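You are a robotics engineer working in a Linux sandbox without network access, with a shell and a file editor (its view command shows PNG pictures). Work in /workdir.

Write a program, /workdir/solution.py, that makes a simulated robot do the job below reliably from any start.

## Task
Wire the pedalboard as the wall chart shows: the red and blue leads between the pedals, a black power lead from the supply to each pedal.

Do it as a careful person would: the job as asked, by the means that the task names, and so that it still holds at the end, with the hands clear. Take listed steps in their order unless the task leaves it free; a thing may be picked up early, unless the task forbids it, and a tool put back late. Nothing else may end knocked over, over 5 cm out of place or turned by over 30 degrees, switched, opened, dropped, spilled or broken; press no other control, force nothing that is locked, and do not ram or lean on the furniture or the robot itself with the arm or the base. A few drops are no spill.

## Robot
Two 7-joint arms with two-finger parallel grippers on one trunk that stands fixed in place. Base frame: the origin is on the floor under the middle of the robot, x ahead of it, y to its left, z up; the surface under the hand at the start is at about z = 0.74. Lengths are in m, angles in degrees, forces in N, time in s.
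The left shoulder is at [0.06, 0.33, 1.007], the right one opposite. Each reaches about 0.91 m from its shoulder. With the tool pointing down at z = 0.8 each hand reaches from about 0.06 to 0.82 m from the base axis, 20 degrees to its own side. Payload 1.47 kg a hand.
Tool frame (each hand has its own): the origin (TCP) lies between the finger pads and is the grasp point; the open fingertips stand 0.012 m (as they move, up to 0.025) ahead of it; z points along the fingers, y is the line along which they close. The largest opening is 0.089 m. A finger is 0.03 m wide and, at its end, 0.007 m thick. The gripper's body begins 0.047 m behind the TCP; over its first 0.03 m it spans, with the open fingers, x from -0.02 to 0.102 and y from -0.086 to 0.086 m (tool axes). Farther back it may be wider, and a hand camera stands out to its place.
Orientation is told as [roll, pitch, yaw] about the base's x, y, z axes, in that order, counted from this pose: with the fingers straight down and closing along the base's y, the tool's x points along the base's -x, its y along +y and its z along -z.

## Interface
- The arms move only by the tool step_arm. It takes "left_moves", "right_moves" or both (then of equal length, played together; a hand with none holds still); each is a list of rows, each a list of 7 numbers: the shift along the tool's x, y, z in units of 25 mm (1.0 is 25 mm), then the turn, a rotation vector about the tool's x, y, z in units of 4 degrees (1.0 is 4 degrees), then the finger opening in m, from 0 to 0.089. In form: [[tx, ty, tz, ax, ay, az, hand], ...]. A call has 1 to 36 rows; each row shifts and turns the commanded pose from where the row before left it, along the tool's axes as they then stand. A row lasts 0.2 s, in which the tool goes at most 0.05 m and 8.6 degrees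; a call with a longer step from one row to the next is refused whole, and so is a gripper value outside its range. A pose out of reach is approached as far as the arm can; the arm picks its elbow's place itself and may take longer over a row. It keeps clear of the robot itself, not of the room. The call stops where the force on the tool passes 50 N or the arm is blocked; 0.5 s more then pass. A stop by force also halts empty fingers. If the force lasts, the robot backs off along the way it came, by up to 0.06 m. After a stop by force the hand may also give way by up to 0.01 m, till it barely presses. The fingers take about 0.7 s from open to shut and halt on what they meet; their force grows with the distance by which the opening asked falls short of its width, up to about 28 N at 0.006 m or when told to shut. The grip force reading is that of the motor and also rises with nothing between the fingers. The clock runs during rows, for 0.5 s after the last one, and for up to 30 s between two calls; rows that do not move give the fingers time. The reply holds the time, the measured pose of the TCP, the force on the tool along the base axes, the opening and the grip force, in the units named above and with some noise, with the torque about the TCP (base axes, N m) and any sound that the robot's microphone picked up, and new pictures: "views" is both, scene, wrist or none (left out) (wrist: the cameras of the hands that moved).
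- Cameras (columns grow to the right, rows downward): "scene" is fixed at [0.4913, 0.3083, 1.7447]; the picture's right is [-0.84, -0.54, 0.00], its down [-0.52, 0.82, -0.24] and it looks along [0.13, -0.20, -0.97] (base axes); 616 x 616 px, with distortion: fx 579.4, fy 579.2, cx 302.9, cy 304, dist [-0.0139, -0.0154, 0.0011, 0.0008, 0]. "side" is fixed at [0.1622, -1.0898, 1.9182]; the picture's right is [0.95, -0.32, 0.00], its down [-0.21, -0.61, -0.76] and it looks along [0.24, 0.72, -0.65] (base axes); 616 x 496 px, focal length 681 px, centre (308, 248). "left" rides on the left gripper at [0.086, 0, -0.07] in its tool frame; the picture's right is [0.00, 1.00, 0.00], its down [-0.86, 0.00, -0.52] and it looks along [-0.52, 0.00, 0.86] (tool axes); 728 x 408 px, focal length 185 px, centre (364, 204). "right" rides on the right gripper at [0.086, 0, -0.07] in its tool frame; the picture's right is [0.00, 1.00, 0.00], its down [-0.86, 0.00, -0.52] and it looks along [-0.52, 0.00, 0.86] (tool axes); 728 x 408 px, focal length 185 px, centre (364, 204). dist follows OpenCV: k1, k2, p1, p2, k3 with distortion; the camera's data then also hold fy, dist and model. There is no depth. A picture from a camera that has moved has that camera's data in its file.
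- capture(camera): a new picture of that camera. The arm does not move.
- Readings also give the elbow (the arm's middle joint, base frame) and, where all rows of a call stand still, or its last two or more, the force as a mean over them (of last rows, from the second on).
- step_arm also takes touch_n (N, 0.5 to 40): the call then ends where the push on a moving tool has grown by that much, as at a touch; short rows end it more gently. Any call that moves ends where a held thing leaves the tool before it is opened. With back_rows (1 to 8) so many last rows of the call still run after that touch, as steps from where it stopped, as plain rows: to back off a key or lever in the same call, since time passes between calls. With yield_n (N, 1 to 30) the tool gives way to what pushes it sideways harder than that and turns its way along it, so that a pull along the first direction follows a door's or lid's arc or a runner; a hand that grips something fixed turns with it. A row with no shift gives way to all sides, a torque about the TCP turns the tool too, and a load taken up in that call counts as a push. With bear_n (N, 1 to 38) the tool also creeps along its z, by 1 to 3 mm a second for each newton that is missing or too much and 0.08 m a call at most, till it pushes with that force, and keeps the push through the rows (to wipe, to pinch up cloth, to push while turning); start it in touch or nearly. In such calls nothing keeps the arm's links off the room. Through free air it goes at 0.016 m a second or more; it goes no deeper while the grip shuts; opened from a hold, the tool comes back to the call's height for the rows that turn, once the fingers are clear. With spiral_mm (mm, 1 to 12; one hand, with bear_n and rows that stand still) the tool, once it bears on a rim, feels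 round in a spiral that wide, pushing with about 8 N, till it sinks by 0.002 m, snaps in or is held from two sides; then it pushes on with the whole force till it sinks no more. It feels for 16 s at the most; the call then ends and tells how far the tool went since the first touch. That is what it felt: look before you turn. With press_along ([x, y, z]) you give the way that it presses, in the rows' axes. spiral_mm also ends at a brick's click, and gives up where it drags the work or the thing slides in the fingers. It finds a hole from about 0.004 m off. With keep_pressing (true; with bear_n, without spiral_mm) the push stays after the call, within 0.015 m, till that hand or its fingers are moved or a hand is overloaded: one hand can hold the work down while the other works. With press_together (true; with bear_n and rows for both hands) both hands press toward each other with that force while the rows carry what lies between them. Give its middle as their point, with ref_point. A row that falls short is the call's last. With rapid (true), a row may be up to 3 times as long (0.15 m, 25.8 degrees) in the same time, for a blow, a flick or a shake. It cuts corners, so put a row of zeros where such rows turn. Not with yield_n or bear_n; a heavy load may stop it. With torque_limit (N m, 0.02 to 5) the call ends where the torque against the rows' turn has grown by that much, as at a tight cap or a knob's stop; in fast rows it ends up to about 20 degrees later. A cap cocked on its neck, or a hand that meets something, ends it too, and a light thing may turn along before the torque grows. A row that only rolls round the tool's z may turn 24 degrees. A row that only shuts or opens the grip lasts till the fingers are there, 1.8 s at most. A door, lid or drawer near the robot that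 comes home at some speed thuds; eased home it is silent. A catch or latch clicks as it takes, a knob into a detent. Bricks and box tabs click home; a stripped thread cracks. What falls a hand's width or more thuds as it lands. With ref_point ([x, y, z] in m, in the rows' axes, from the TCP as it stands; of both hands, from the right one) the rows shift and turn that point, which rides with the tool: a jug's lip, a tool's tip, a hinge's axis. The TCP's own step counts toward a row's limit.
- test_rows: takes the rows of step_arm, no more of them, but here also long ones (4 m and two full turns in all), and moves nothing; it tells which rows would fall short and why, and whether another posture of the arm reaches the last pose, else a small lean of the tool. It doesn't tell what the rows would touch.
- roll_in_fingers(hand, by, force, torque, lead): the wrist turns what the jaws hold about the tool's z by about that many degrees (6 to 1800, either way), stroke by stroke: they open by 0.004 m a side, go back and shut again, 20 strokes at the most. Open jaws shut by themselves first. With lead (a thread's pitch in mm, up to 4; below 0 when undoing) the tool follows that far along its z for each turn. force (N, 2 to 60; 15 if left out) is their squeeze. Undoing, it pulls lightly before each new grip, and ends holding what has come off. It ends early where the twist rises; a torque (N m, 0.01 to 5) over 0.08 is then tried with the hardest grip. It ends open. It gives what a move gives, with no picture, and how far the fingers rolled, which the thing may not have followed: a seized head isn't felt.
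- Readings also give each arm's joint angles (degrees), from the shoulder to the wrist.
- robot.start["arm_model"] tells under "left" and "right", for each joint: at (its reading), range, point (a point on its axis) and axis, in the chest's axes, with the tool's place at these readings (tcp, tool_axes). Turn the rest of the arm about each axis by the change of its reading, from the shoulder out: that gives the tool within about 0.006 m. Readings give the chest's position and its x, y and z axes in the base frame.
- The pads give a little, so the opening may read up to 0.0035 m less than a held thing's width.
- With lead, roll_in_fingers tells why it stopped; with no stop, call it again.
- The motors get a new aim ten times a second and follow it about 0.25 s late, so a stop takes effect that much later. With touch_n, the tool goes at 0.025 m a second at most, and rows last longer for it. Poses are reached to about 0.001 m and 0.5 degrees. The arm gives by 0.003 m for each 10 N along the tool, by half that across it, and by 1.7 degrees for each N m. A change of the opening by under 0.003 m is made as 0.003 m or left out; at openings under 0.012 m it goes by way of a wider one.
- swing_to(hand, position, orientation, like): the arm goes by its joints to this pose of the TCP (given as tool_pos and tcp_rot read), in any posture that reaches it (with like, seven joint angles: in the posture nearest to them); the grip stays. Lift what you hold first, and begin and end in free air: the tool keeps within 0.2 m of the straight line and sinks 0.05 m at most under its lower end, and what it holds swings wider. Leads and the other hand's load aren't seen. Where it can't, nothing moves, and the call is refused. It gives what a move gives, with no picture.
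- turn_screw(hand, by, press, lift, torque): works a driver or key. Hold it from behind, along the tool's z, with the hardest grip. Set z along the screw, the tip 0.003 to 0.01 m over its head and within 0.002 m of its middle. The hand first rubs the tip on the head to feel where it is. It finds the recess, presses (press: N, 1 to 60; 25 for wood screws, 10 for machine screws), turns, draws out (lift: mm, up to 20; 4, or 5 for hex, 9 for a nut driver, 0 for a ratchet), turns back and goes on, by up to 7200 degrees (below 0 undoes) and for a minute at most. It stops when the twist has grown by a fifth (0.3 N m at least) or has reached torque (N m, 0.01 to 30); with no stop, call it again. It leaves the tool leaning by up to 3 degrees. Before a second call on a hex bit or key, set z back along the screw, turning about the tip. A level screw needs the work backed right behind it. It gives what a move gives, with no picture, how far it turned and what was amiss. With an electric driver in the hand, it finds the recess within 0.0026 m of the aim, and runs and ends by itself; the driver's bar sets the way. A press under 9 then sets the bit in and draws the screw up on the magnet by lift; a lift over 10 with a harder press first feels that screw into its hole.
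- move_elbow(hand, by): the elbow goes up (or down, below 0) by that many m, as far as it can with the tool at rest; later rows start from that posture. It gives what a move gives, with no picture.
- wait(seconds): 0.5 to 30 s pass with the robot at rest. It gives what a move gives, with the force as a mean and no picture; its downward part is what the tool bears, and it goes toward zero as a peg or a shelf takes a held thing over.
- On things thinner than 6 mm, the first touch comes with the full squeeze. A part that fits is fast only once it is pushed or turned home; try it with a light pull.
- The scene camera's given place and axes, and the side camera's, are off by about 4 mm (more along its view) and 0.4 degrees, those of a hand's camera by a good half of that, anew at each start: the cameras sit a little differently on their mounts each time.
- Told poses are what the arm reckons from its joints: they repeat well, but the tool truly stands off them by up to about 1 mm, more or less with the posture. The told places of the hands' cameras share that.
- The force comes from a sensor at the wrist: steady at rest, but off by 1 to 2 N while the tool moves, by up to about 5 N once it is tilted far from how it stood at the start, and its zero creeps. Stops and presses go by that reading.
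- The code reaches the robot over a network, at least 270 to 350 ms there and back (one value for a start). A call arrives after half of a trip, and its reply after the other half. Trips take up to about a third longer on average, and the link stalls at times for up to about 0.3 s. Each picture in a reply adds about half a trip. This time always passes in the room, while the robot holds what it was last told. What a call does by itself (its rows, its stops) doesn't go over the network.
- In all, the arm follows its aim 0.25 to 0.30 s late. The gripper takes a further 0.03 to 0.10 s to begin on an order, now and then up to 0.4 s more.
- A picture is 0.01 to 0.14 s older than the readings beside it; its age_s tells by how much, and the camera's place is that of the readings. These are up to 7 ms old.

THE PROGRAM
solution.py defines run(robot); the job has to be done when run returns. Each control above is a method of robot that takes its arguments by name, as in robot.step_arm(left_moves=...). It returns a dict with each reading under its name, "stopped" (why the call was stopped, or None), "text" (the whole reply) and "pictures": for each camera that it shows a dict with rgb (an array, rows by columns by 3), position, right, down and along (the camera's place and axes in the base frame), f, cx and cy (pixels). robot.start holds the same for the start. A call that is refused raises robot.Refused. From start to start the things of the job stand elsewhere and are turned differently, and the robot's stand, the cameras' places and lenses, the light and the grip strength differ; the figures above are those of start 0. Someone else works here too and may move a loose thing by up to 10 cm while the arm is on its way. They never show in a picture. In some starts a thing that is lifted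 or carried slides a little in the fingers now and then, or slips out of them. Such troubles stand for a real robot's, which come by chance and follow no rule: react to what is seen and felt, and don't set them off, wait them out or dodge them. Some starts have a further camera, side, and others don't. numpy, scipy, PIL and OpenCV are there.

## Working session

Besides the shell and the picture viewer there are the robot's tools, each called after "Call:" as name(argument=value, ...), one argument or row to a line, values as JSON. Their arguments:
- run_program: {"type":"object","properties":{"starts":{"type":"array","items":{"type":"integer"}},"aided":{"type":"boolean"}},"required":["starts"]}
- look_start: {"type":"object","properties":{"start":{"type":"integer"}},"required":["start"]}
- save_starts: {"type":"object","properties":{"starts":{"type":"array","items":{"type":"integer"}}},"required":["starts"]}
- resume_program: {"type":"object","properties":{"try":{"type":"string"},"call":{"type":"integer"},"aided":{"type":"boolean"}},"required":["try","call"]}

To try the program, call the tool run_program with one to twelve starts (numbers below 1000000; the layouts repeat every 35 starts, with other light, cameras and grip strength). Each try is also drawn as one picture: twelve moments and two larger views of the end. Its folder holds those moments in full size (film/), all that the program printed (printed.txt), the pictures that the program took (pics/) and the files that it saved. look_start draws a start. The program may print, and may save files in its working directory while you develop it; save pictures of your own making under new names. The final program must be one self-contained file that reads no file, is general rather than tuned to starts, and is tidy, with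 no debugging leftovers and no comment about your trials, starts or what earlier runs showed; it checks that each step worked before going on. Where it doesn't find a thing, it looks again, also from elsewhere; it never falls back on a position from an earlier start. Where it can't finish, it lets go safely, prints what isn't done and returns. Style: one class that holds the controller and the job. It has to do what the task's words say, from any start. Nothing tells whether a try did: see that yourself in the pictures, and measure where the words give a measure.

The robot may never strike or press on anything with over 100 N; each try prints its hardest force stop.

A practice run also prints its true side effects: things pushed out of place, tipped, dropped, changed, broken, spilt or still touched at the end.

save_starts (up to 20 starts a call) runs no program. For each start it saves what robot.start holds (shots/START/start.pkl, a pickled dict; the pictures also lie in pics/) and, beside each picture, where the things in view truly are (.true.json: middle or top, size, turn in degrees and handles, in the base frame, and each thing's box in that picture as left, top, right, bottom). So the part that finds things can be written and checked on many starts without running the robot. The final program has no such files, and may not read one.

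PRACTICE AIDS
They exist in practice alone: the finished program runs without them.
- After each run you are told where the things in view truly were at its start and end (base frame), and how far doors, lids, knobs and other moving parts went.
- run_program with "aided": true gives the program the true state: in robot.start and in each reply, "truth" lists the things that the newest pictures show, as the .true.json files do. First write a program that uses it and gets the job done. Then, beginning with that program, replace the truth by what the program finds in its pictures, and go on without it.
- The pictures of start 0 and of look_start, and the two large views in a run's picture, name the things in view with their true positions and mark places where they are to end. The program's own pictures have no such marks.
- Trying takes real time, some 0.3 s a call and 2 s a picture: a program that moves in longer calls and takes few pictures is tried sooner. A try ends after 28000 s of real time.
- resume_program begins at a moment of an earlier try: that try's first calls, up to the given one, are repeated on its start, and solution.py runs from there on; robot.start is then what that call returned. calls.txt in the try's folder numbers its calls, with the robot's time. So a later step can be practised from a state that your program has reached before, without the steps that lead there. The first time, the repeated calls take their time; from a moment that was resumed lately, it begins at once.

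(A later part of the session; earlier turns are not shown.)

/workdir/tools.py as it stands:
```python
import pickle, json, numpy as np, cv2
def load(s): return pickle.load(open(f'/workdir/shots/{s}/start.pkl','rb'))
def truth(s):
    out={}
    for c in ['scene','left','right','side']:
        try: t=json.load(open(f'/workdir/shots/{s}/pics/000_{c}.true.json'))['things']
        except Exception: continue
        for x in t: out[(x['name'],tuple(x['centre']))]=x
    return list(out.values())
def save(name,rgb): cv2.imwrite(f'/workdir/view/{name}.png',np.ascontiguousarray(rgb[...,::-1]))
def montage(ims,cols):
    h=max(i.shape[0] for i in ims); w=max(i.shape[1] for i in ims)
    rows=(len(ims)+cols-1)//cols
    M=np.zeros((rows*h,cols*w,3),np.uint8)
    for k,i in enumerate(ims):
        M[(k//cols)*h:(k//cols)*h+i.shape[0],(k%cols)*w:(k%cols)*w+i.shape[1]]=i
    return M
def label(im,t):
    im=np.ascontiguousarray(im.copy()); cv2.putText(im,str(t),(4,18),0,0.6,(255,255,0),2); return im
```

View /workdir/view/scene0.png

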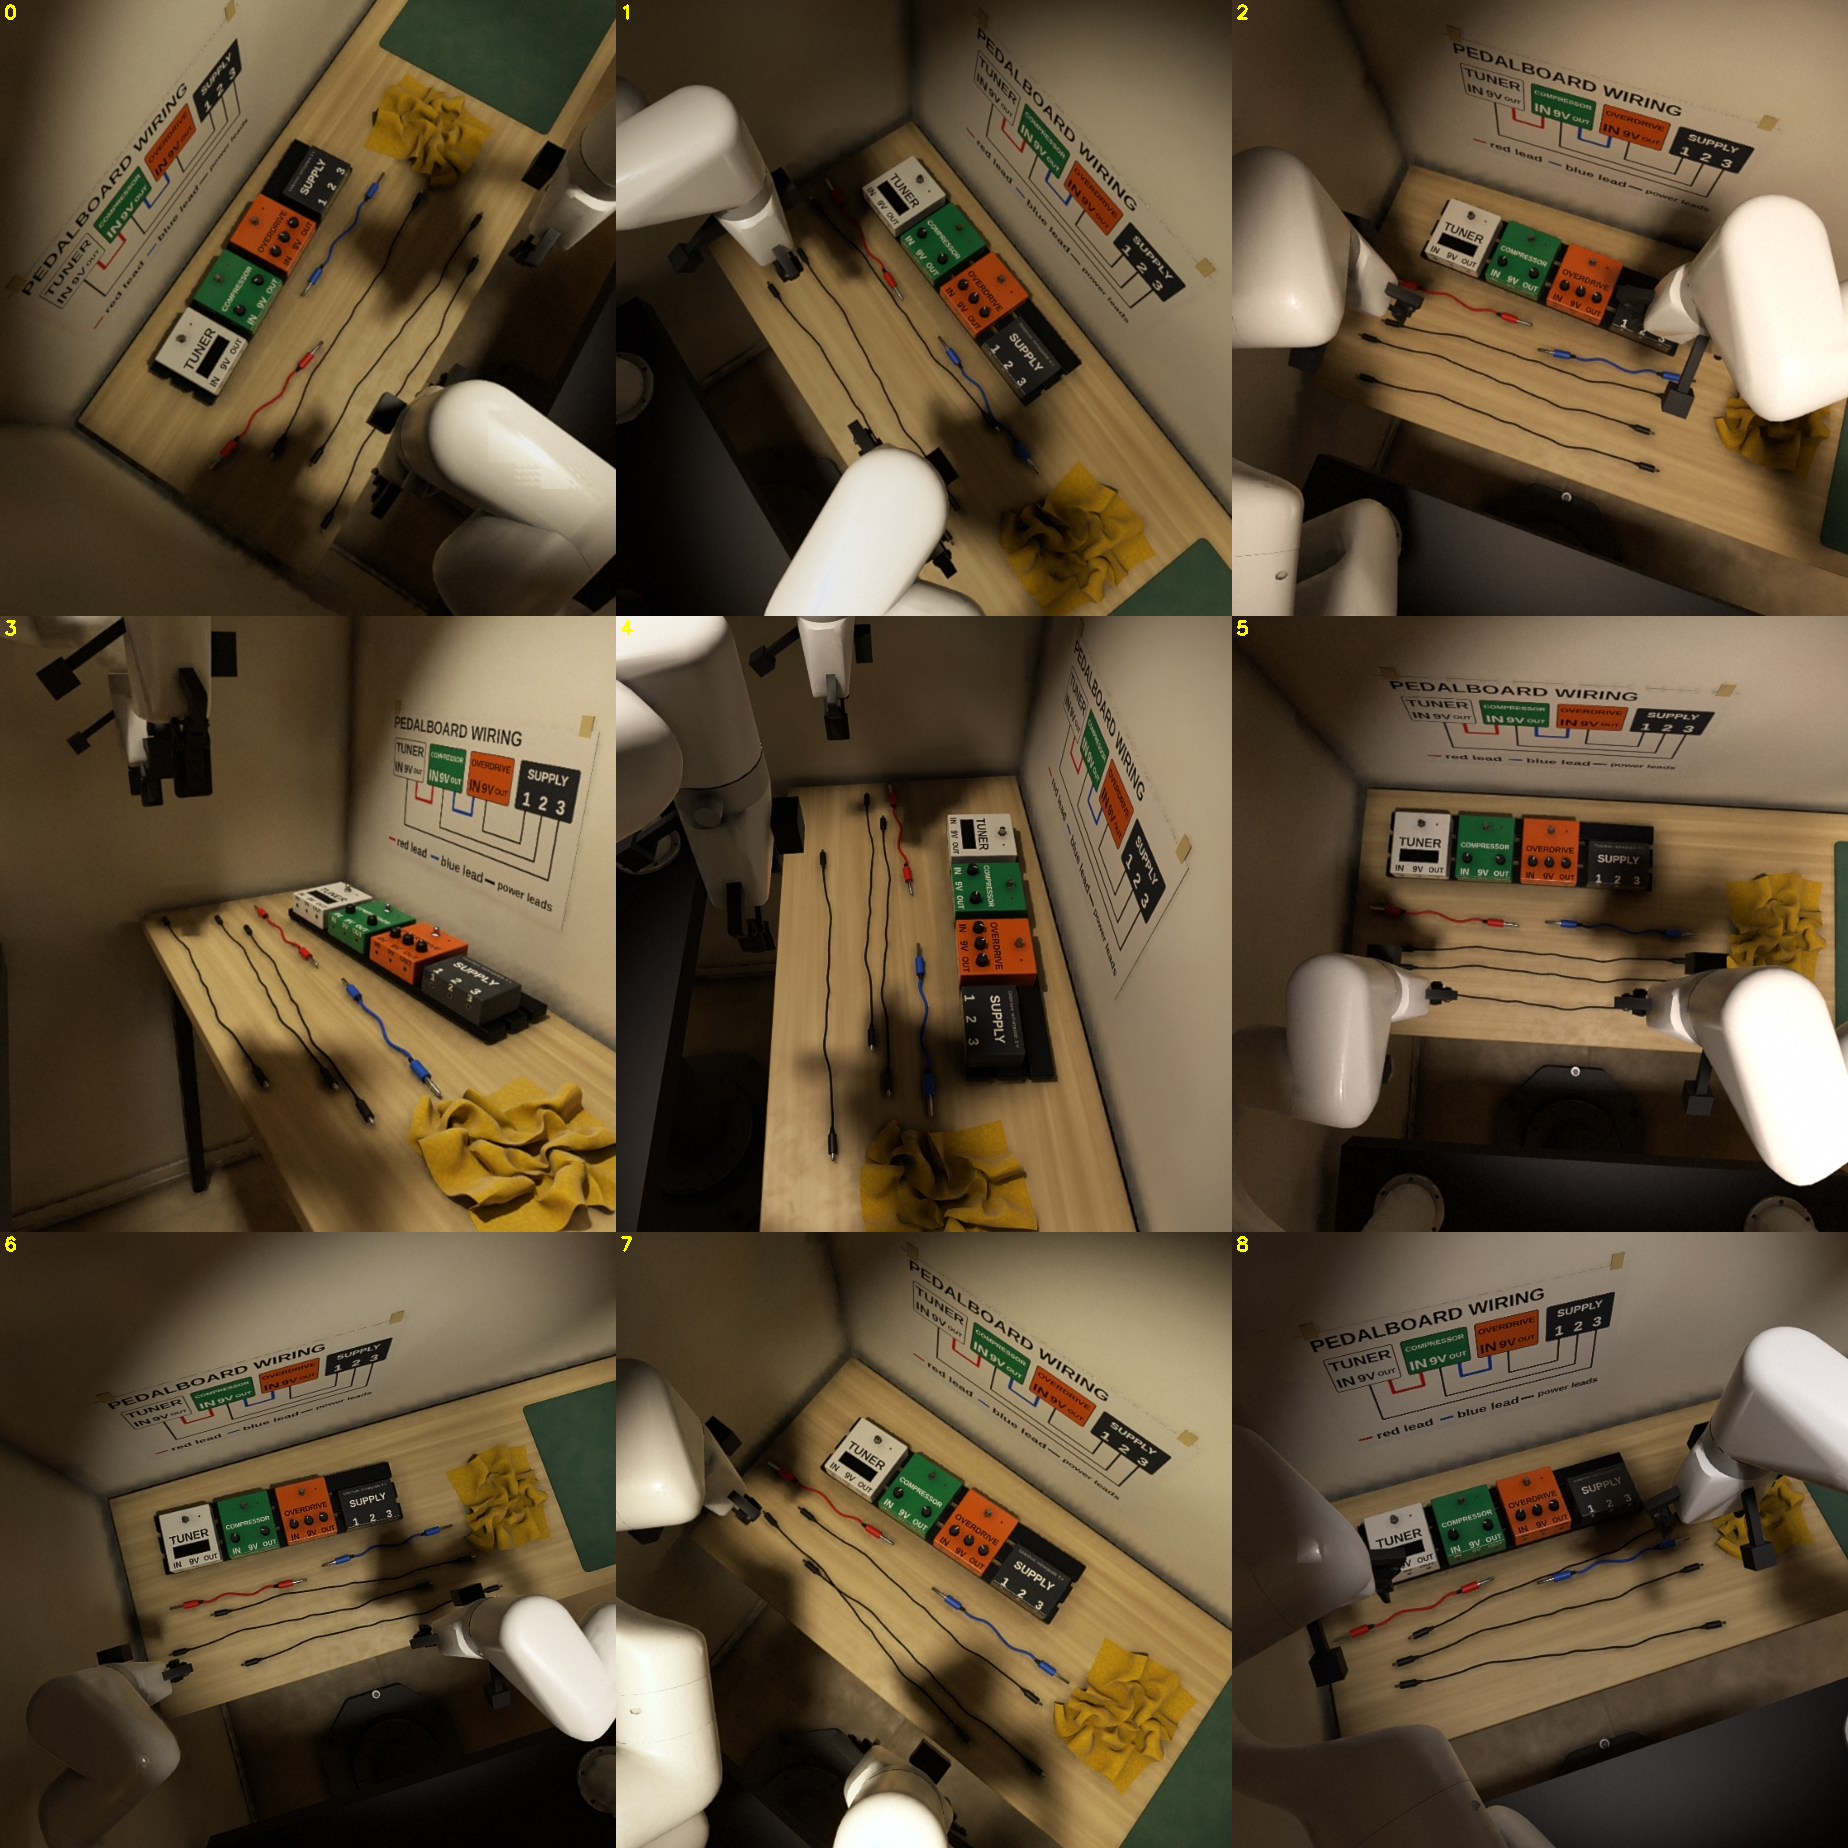

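View /workdir/view/scene1.png

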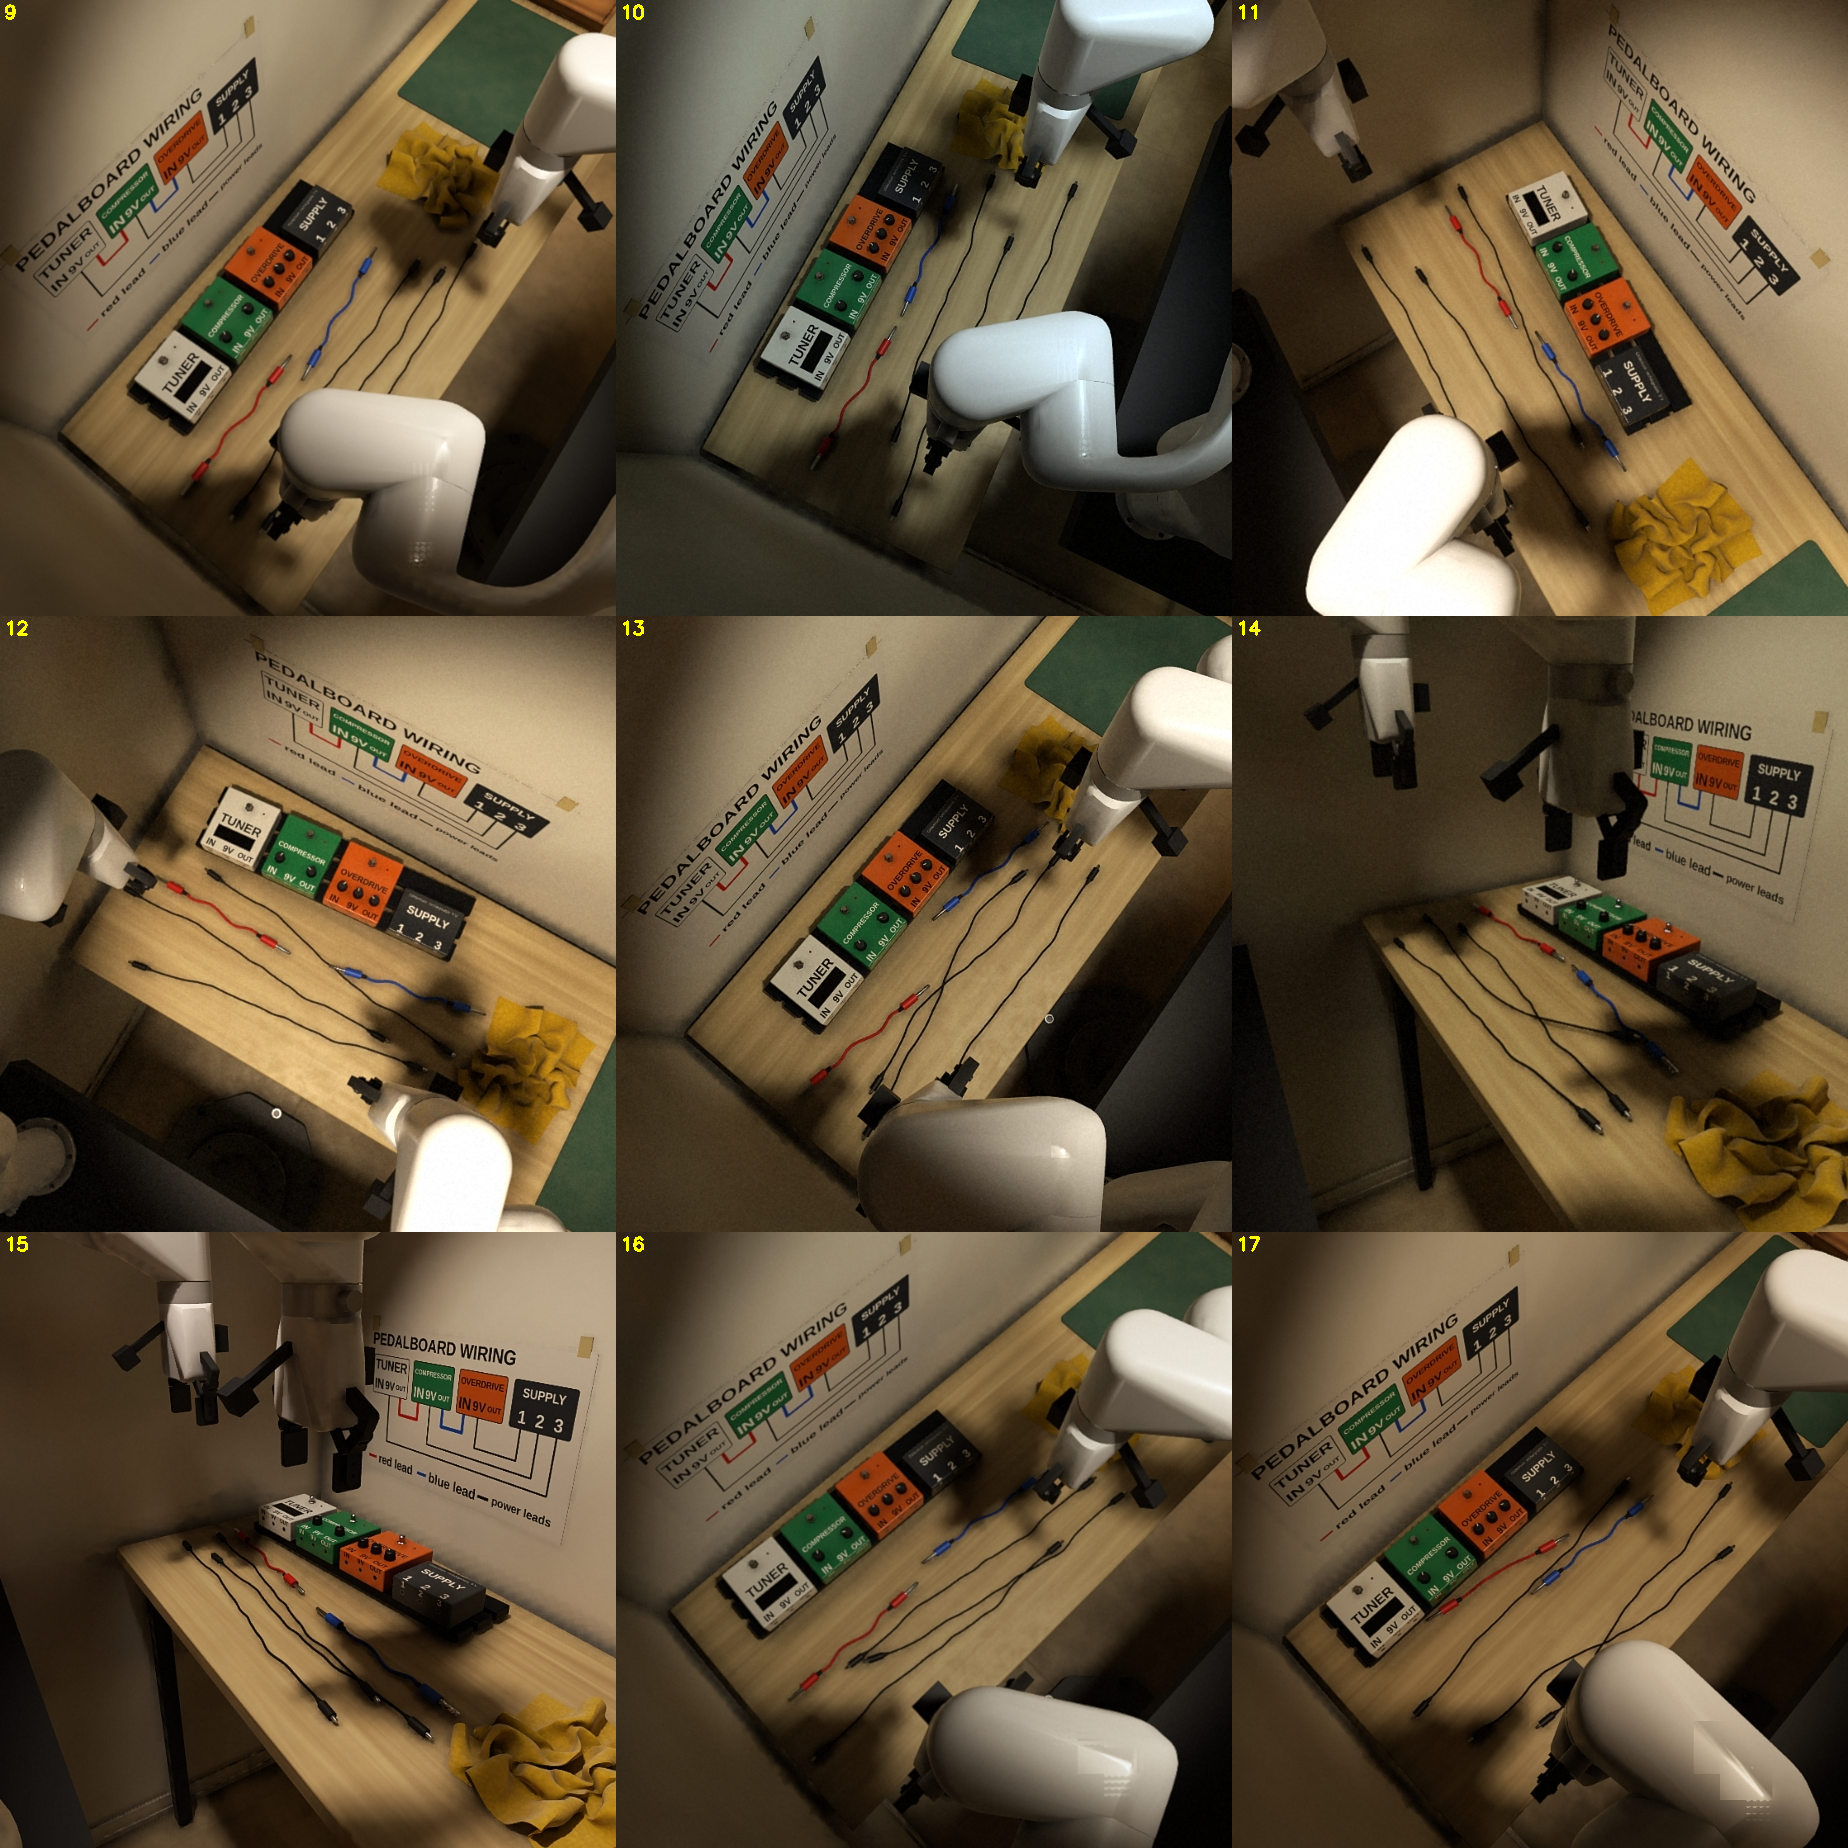

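View /workdir/view/scene2.png

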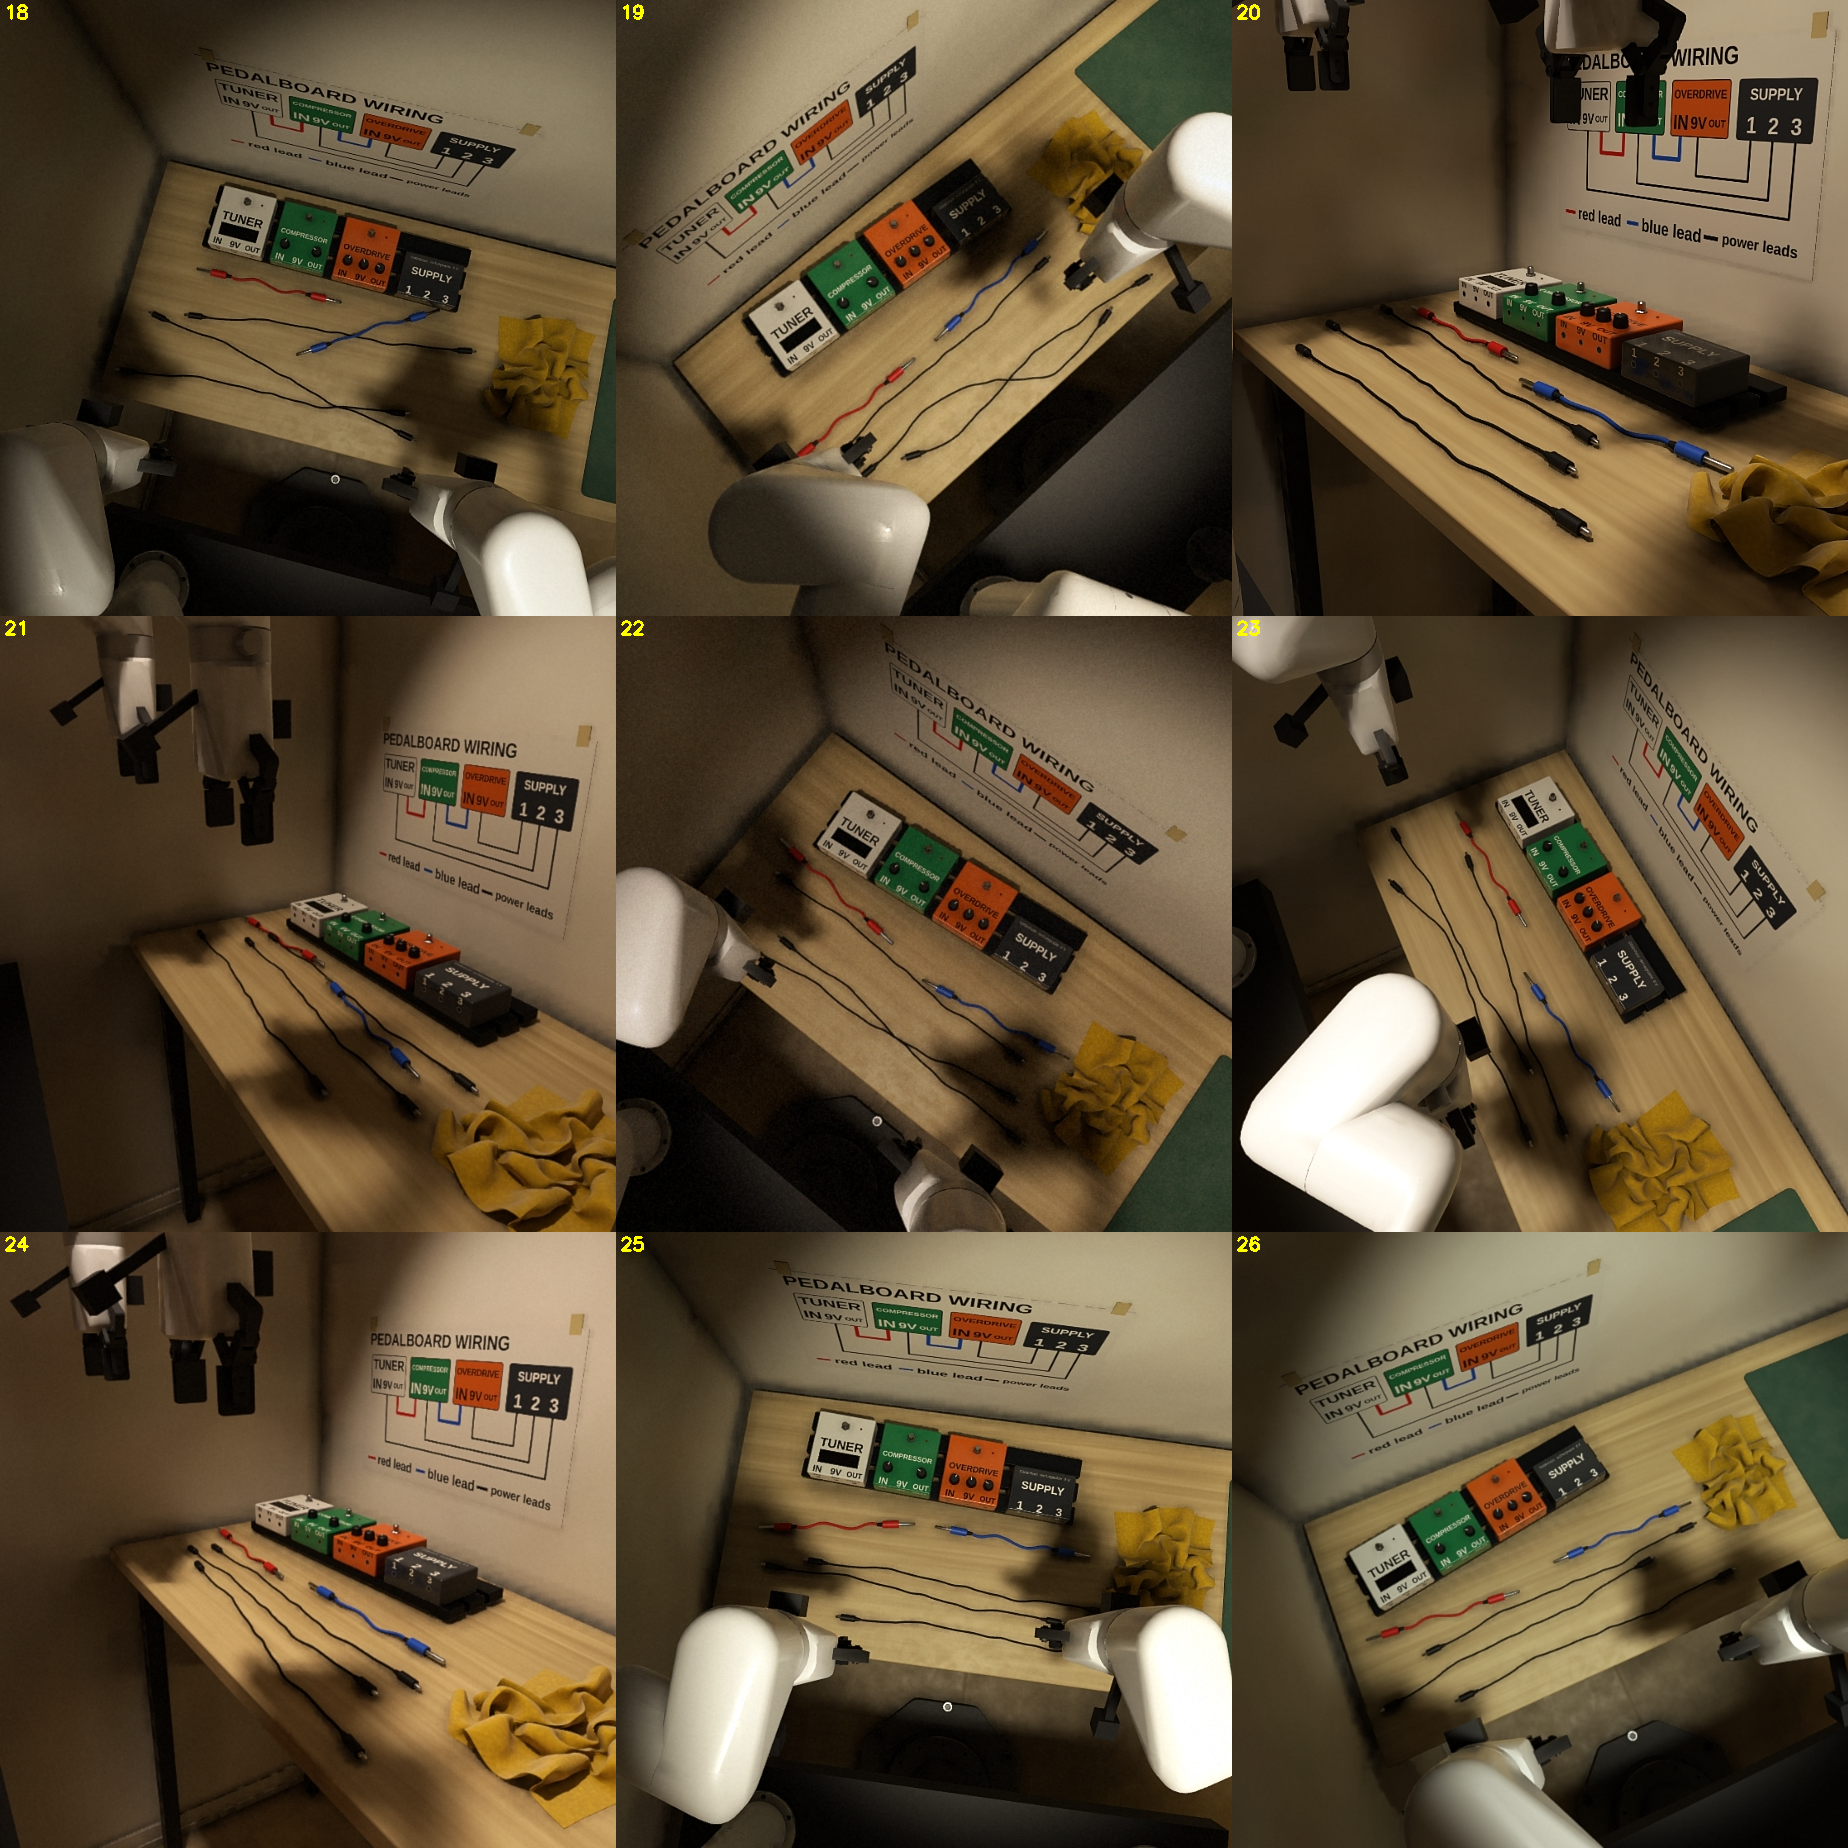

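View /workdir/view/scene3.png

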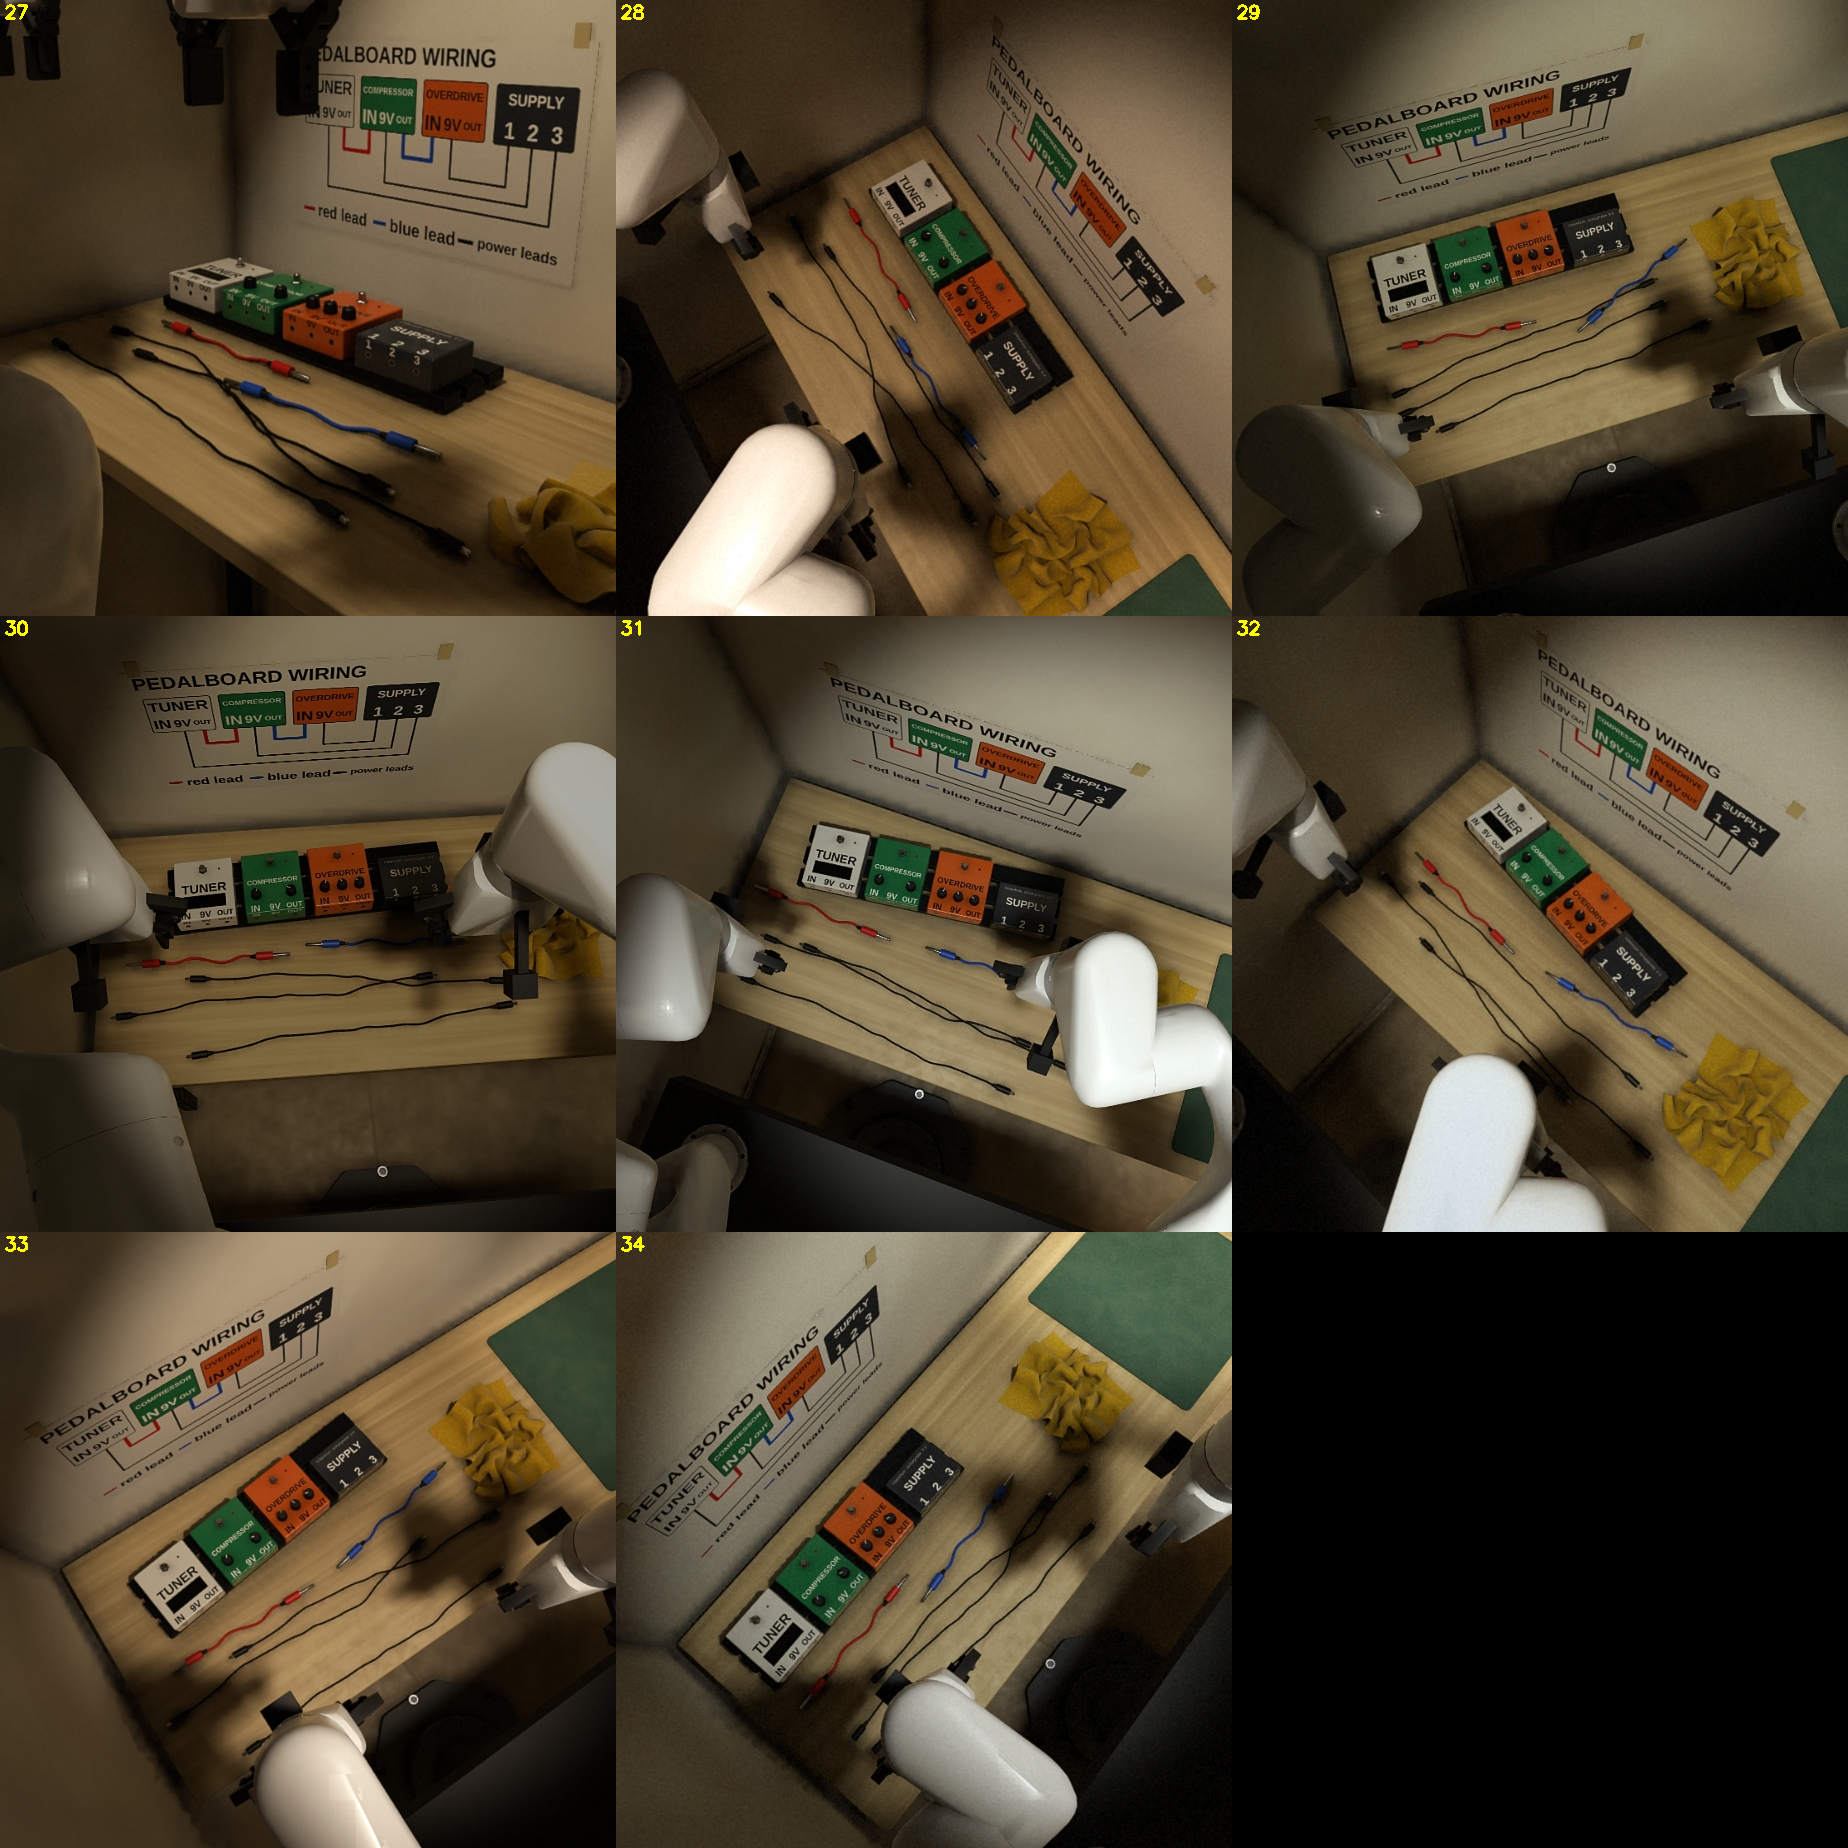

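```bash
cd /workdir; python3 -c "
from tools import *
for s in range(35):
    T=truth(s)
    for t in T:
        if t['name'] in('pedalboard','polishing cloth') : print(s,{k:v for k,v in t.items() if k!='box'})
P={}
for s in range(35):
    for t in truth(s):
        if 'plug' in t['name']: P.setdefault(t['name'],[]).append(t['centre']+[t['yaw']])
for k,v in P.items():
    v=np.array(v); print(k,len(v),v.min(0),v.max(0))
" | cut -c1-260 | awk 'NR<=14 || /plug/'
```

```text
1 {'name': 'pedalboard', 'centre': [0.674, 0.151, 0.778], 'size': [0.5, 0.125, 0.077], 'yaw': -89.0, 'tilt': 0, 'foot_top_z': [0.74, 0.817]}
2 {'name': 'pedalboard', 'centre': [0.6, 0.177, 0.778], 'size': [0.5, 0.125, 0.077], 'yaw': -93.0, 'tilt': 0, 'foot_top_z': [0.74, 0.817]}
4 {'name': 'pedalboard', 'centre': [0.672, 0.079, 0.778], 'size': [0.5, 0.125, 0.077], 'yaw': -93.0, 'tilt': 0, 'foot_top_z': [0.74, 0.817]}
5 {'name': 'pedalboard', 'centre': [0.721, 0.171, 0.778], 'size': [0.5, 0.125, 0.077], 'yaw': -90.0, 'tilt': 0, 'foot_top_z': [0.74, 0.817]}
6 {'name': 'pedalboard', 'centre': [0.742, 0.145, 0.778], 'size': [0.5, 0.125, 0.077], 'yaw': -93.0, 'tilt': 0, 'foot_top_z': [0.74, 0.817]}
7 {'name': 'pedalboard', 'centre': [0.739, 0.123, 0.778], 'size': [0.5, 0.125, 0.077], 'yaw': -87.0, 'tilt': 0, 'foot_top_z': [0.74, 0.817]}
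8 {'name': 'polishing cloth', 'centre': [0.497, -0.315, 0.752], 'corners': [[0.392, -0.39, 0.741], [0.596, -0.408, 0.741], [0.589, -0.222, 0.741], [0.41, -0.238, 0.741]], 'top_z': 0.782, 'own_corners': [[0.448, -0.215, 0.742], [0.392, -0.39, 0.741], [0.596, -0
9 {'name': 'polishing cloth', 'centre': [0.597, -0.315, 0.752], 'corners': [[0.492, -0.39, 0.741], [0.696, -0.408, 0.741], [0.689, -0.222, 0.741], [0.51, -0.238, 0.741]], 'top_z': 0.782, 'own_corners': [[0.548, -0.215, 0.742], [0.492, -0.39, 0.741], [0.696, -0
10 {'name': 'polishing cloth', 'centre': [0.547, -0.215, 0.752], 'corners': [[0.442, -0.29, 0.741], [0.646, -0.308, 0.741], [0.639, -0.122, 0.741], [0.46, -0.138, 0.741]], 'top_z': 0.782, 'own_corners': [[0.498, -0.115, 0.742], [0.442, -0.29, 0.741], [0.646, -
11 {'name': 'polishing cloth', 'centre': [0.597, -0.315, 0.752], 'corners': [[0.492, -0.39, 0.741], [0.696, -0.408, 0.741], [0.689, -0.222, 0.741], [0.51, -0.238, 0.741]], 'top_z': 0.782, 'own_corners': [[0.548, -0.215, 0.742], [0.492, -0.39, 0.741], [0.696, -
12 {'name': 'polishing cloth', 'centre': [0.597, -0.315, 0.752], 'corners': [[0.492, -0.39, 0.741], [0.696, -0.408, 0.741], [0.689, -0.222, 0.741], [0.51, -0.238, 0.741]], 'top_z': 0.782, 'own_corners': [[0.548, -0.215, 0.742], [0.492, -0.39, 0.741], [0.696, -
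13 {'name': 'polishing cloth', 'centre': [0.548, -0.265, 0.752], 'corners': [[0.442, -0.339, 0.741], [0.646, -0.358, 0.741], [0.639, -0.172, 0.741], [0.46, -0.188, 0.741]], 'top_z': 0.782, 'own_corners': [[0.498, -0.165, 0.742], [0.442, -0.339, 0.741], [0.646,
14 {'name': 'polishing cloth', 'centre': [0.598, -0.315, 0.752], 'corners': [[0.492, -0.389, 0.741], [0.696, -0.408, 0.741], [0.689, -0.222, 0.741], [0.51, -0.238, 0.741]], 'top_z': 0.782, 'own_corners': [[0.548, -0.215, 0.742], [0.492, -0.389, 0.741], [0.696,
15 {'name': 'pedalboard', 'centre': [0.706, 0.159, 0.778], 'size': [0.5, 0.125, 0.077], 'yaw': -84.0, 'tilt': 0, 'foot_top_z': [0.74, 0.817]}
red patch plug 70 [ 4.64e-01  5.40e-02  7.47e-01 -1.73e+02] [  0.676   0.495   0.747 165.   ]
blue patch plug 70 [   0.463   -0.184    0.747 -173.   ] [ 0.662  0.191  0.747 32.   ]
power plug 210 [   0.299   -0.279    0.746 -180.   ] [  0.625   0.523   0.746 180.   ]
```

```bash
cd /workdir; cat > base.py <<'E'
import math, os, time
import numpy as np, cv2
from scipy.spatial.transform import Rotation as Rot
DOWN = np.diag([-1.0, 1.0, -1.0])
def rot(roll=0., pitch=0., yaw=0.):
    return Rot.from_euler('xyz', [roll, pitch, yaw], degrees=True).as_matrix() @ DOWN
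class Dev:
    def __init__(s, robot):
        s.robot = robot; s.now = robot.start
        s.grip = {h: min(0.089, s.now[h+'_grip_width']) for h in ('left','right')}
    def pose(s, h):
        return np.array(s.now[h+'_tool_pos']), rot(*s.now[h+'_tcp_rot'])
    def rows(s, h, p1, R1, step=0.04, turn=7.0, grip=None, start=None):
        p0, R0 = start or s.pose(h)
        rv = Rot.from_matrix(R0.T @ R1).as_rotvec()
        n = max(1, math.ceil(np.linalg.norm(p1-p0)/step), math.ceil(np.degrees(np.linalg.norm(rv))/turn))
        g = s.grip[h] if grip is None else grip
        out = []
        for k in range(n):
            R = R0 @ Rot.from_rotvec(rv*k/n).as_matrix()
            out.append([*(R.T @ (p1-p0)/n/0.025), *(np.degrees(rv)/n/4), g])
        return [[float(v) for v in r] for r in out]
    def call(s, **kw):
        t=time.time()
        s.now = s.robot.step_arm(**kw)
        s.dt=time.time()-t
        return s.now
    def go(s, h, p, R, step=0.04, turn=7.0, grip=None, **kw):
        if grip is not None: s.grip[h] = grip
        r = s.call(**{h+'_moves': s.rows(h, np.array(p, float), R, step, turn)}, **kw)
        s.say(h)
        return r
    def hold(s,h,grip,n=4,**kw):
        s.grip[h]=grip
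        r=s.call(**{h+'_moves': [[0,0,0,0,0,0,grip]]*n}, **kw); s.say(h); return r
    def say(s,h):
        r=s.now
        print(h, 't',r['time_s'], r[h+'_tool_pos'], r[h+'_tcp_rot'], 'F',r[h+'_wrist_force'], 'T', r[h+'_ft_torque'],'g',r[h+'_grip_width'],r[h+'_grip_force'], 'J',r[h+'_joint angles'], r['stopped'], 'real %.1f'%getattr(s,'dt',0))
E
cat > solution.py <<'E'
import sys; sys.path.insert(0,'/workdir')
from base import *
def run(robot):
    print(os.getcwd())
    d=Dev(robot)
    print([k for k in robot.start])
    d.go('right',[0.35,-0.35,1.05],rot())
    d.go('left',[0.50,0.15,0.95],rot(),views='both')
    print(d.now['text'])
    print(d.now['truth'])
    for y in (0.33,0.21,0.09,-0.03):
        d.go('left',[0.56,y,0.80],rot(),views='wrist')
    d.go('left',[0.53,0.15,0.82],rot(0,-20,0),views='both')
    r=robot.capture(camera='side'); print(r.keys(), r['text'])
    d.go('left',[0.50,0.15,0.95],rot(),grip=0.012,views='wrist')
E
```

```text
(no output)
```

Call:
run_program(
  starts=[1],
  aided=true,
)

```text
start 1: the program ran to its end; ended at 21 s after 9 calls; force stops 0; side effects: none; picture: runs/003_start1/film.png
truly, at the start (base frame, m): red patch lead middle [0.564, 0.319, 0.744]; red patch plug middle [0.57, 0.427, 0.747], turned -5.0 degrees; red patch plug middle [0.558, 0.211, 0.747], turned -9.0 degrees; blue patch lead middle [0.569, -0.058, 0.744]; blue patch plug middle [0.569, 0.05, 0.747], turned -2.0 degrees; blue patch plug middle [0.569, -0.166, 0.747], turned -5.0 degrees; power lead middle [0.544, 0.17, 0.742]; power plug middle [0.529, 0.425, 0.746], turned 3.0 degrees; power plug middle [0.555, -0.085, 0.746], turned -177.0 degrees; power lead middle [0.442, 0.1, 0.742]; power plug middle [0.453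, 0.355, 0.746], turned -3.0 degrees; power plug middle [0.428, -0.156, 0.746], turned 177.0 degrees; power lead middle [0.383, 0.07, 0.742]; power plug middle [0.374, 0.325, 0.746], turned 2.0 degrees; power plug middle [0.389, -0.186, 0.746], turned -178.0 degrees; pedalboard middle [0.674, 0.151, 0.778], turned -89.0 degrees
truly, at the end (base frame, m): red patch lead middle [0.564, 0.319, 0.744]; red patch plug middle [0.57, 0.427, 0.747], turned -5.0 degrees; red patch plug middle [0.558, 0.211, 0.747], turned -9.0 degrees; blue patch lead middle [0.569, -0.058, 0.744]; blue patch plug middle [0.569, 0.05, 0.747], turned -2.0 degrees; blue patch plug middle [0.569, -0.166, 0.747], turned -5.0 degrees; power lead middle [0.544, 0.17, 0.742]; power plug middle [0.529, 0.425, 0.746], turned 3.0 degrees; power plug middle [0.555, -0.085, 0.746], turned -177.0 degrees; power lead middle [0.442, 0.1, 0.742]; power plug middle [0.453, 0.355, 0.746], turned -3.0 degrees; power plug middle [0.428, -0.156, 0.746], turned 177.0 degrees; power lead middle [0.383, 0.07, 0.742]; power plug middle [0.374, 0.325, 0.746], turned 2.0 degrees; power plug middle [0.389, -0.186, 0.746], turned -178.0 degrees; pedalboard middle [0.674, 0.151, 0.778], turned -89.0 degrees
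 -0.065, 0.746], [0.53, 0.405, 0.746]], 'top_z': 0.746}, {'name': 'power plug', 'centre': [0.529, 0.425, 0.746], 'size': [0.012, 0.012, 0.046], 'yaw': 3.0, 'tilt': 90, 'foot_top_z': [0.738, 0.753]}, {'name': 'power plug', 'centre': [0.555, -0.085, 0.746], 'size': [0.012, 0.012, 0.046], 'yaw': -177.0, 'tilt': 90, 'foot_top_z': [0.738, 0.753]}, {'name': 'power lead', 'centre': [0.442, 0.1, 0.742], 'corners': [[0.429, -0.135, 0.746], [0.429, -0.135, 0.746], [0.452, 0.334, 0.746], [0.452, 0.334, 0.746]], 'top_z': 0.746}, {'name': 'power plug', 'centre': [0.453, 0.355, 0.746], 'size': [0.012, 0.012, 0.046], 'yaw': -3.0, 'tilt': 90, 'foot_top_z': [0.738, 0.753]}, {'name': 'power plug', 'centre': [0.428, -0.156, 0.746], 'size': [0.012, 0.012, 0.046], 'yaw': 177.0, 'tilt': 90, 'foot_top_z': [0.738, 0.753]}, {'name': 'power lead', 'centre': [0.383, 0.07, 0.742], 'corners': [[0.375, 0.305, 0.746], [0.389, -0.165, 0.746], [0.389, -0.165, 0.746], [0.375, 0.305, 0.746]], 'top_z': 0.746}, {'name': 'power plug', 'centre': [0.374, 0.325, 0.746], 'size': [0.012, 0.012, 0.046], 'yaw': 2.0, 'tilt': 90, 'foot_top_z': [0.738, 0.753]}, {'name': 'power plug', 'centre': [0.389, -0.186, 0.746], 'size': [0.012, 0.012, 0.046], 'yaw': -178.0, 'tilt': 90, 'foot_top_z': [0.738, 0.753]}, {'name': 'pedalboard', 'centre': [0.674, 0.151, 0.778], 'size': [0.5, 0.125, 0.077], 'yaw': -89.0, 'tilt': 0, 'foot_top_z': [0.74, 0.817]}]
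left t 8.3 [0.5597, 0.33, 0.8005] [0.0, 0.0, 0.0] F [-0.2, 0.3, 0.1] T [-0.05, -0.02, 0.0] g 0.0888 0.1 J [-12.0, 20.2, 12.3, 121.3, -6.7, 39.1, -175.3] None real 4.9
left t 11.0 [0.5602, 0.211, 0.7998] [0.0, 0.0, 0.0] F [-0.1, 0.2, 0.0] T [-0.04, -0.01, 0.0] g 0.0888 0.1 J [-1.8, 22.9, 15.8, 117.8, -9.3, 40.5, -160.1] None real 3.6
left t 12.9 [0.5606, 0.0893, 0.8002] [0.0, 0.0, 0.0] F [-0.1, 0.1, -0.1] T [-0.03, -0.01, 0.0] g 0.0888 0.0 J [9.4, 29.8, 18.0, 107.3, -12.6, 44.9, -145.9] None real 3.6
left t 14.7 [0.5592, -0.0298, 0.7992] [0.0, 0.1, 0.0] F [-0.3, 0.2, -0.1] T [-0.05, -0.03, 0.0] g 0.0888 0.1 J [20.8, 40.6, 18.8, 89.8, -15.4, 52.2, -135.1] None real 3.1
left t 17.6 [0.5309, 0.1491, 0.8206] [-0.1, -20.3, 0.0] F [-0.2, 0.1, -0.1] T [-0.03, -0.04, 0.0] g 0.0888 0.1 J [13.2, 12.0, 6.9, 135.8, -31.9, 15.3, -130.7] None real 5.2
dict_keys(['stopped', 'text', 'taken', 'truth', 'pictures']) taken
left t 20.9 [0.501, 0.1506, 0.9496] [-0.2, 0.1, -0.1] F [0.2, 0.4, 0.1] T [-0.06, 0.02, 0.0] g 0.0115 0.0 J [6.4, 2.3, 15.8, 117.3, -0.5, 60.5, -157.6] None real 3.7
```

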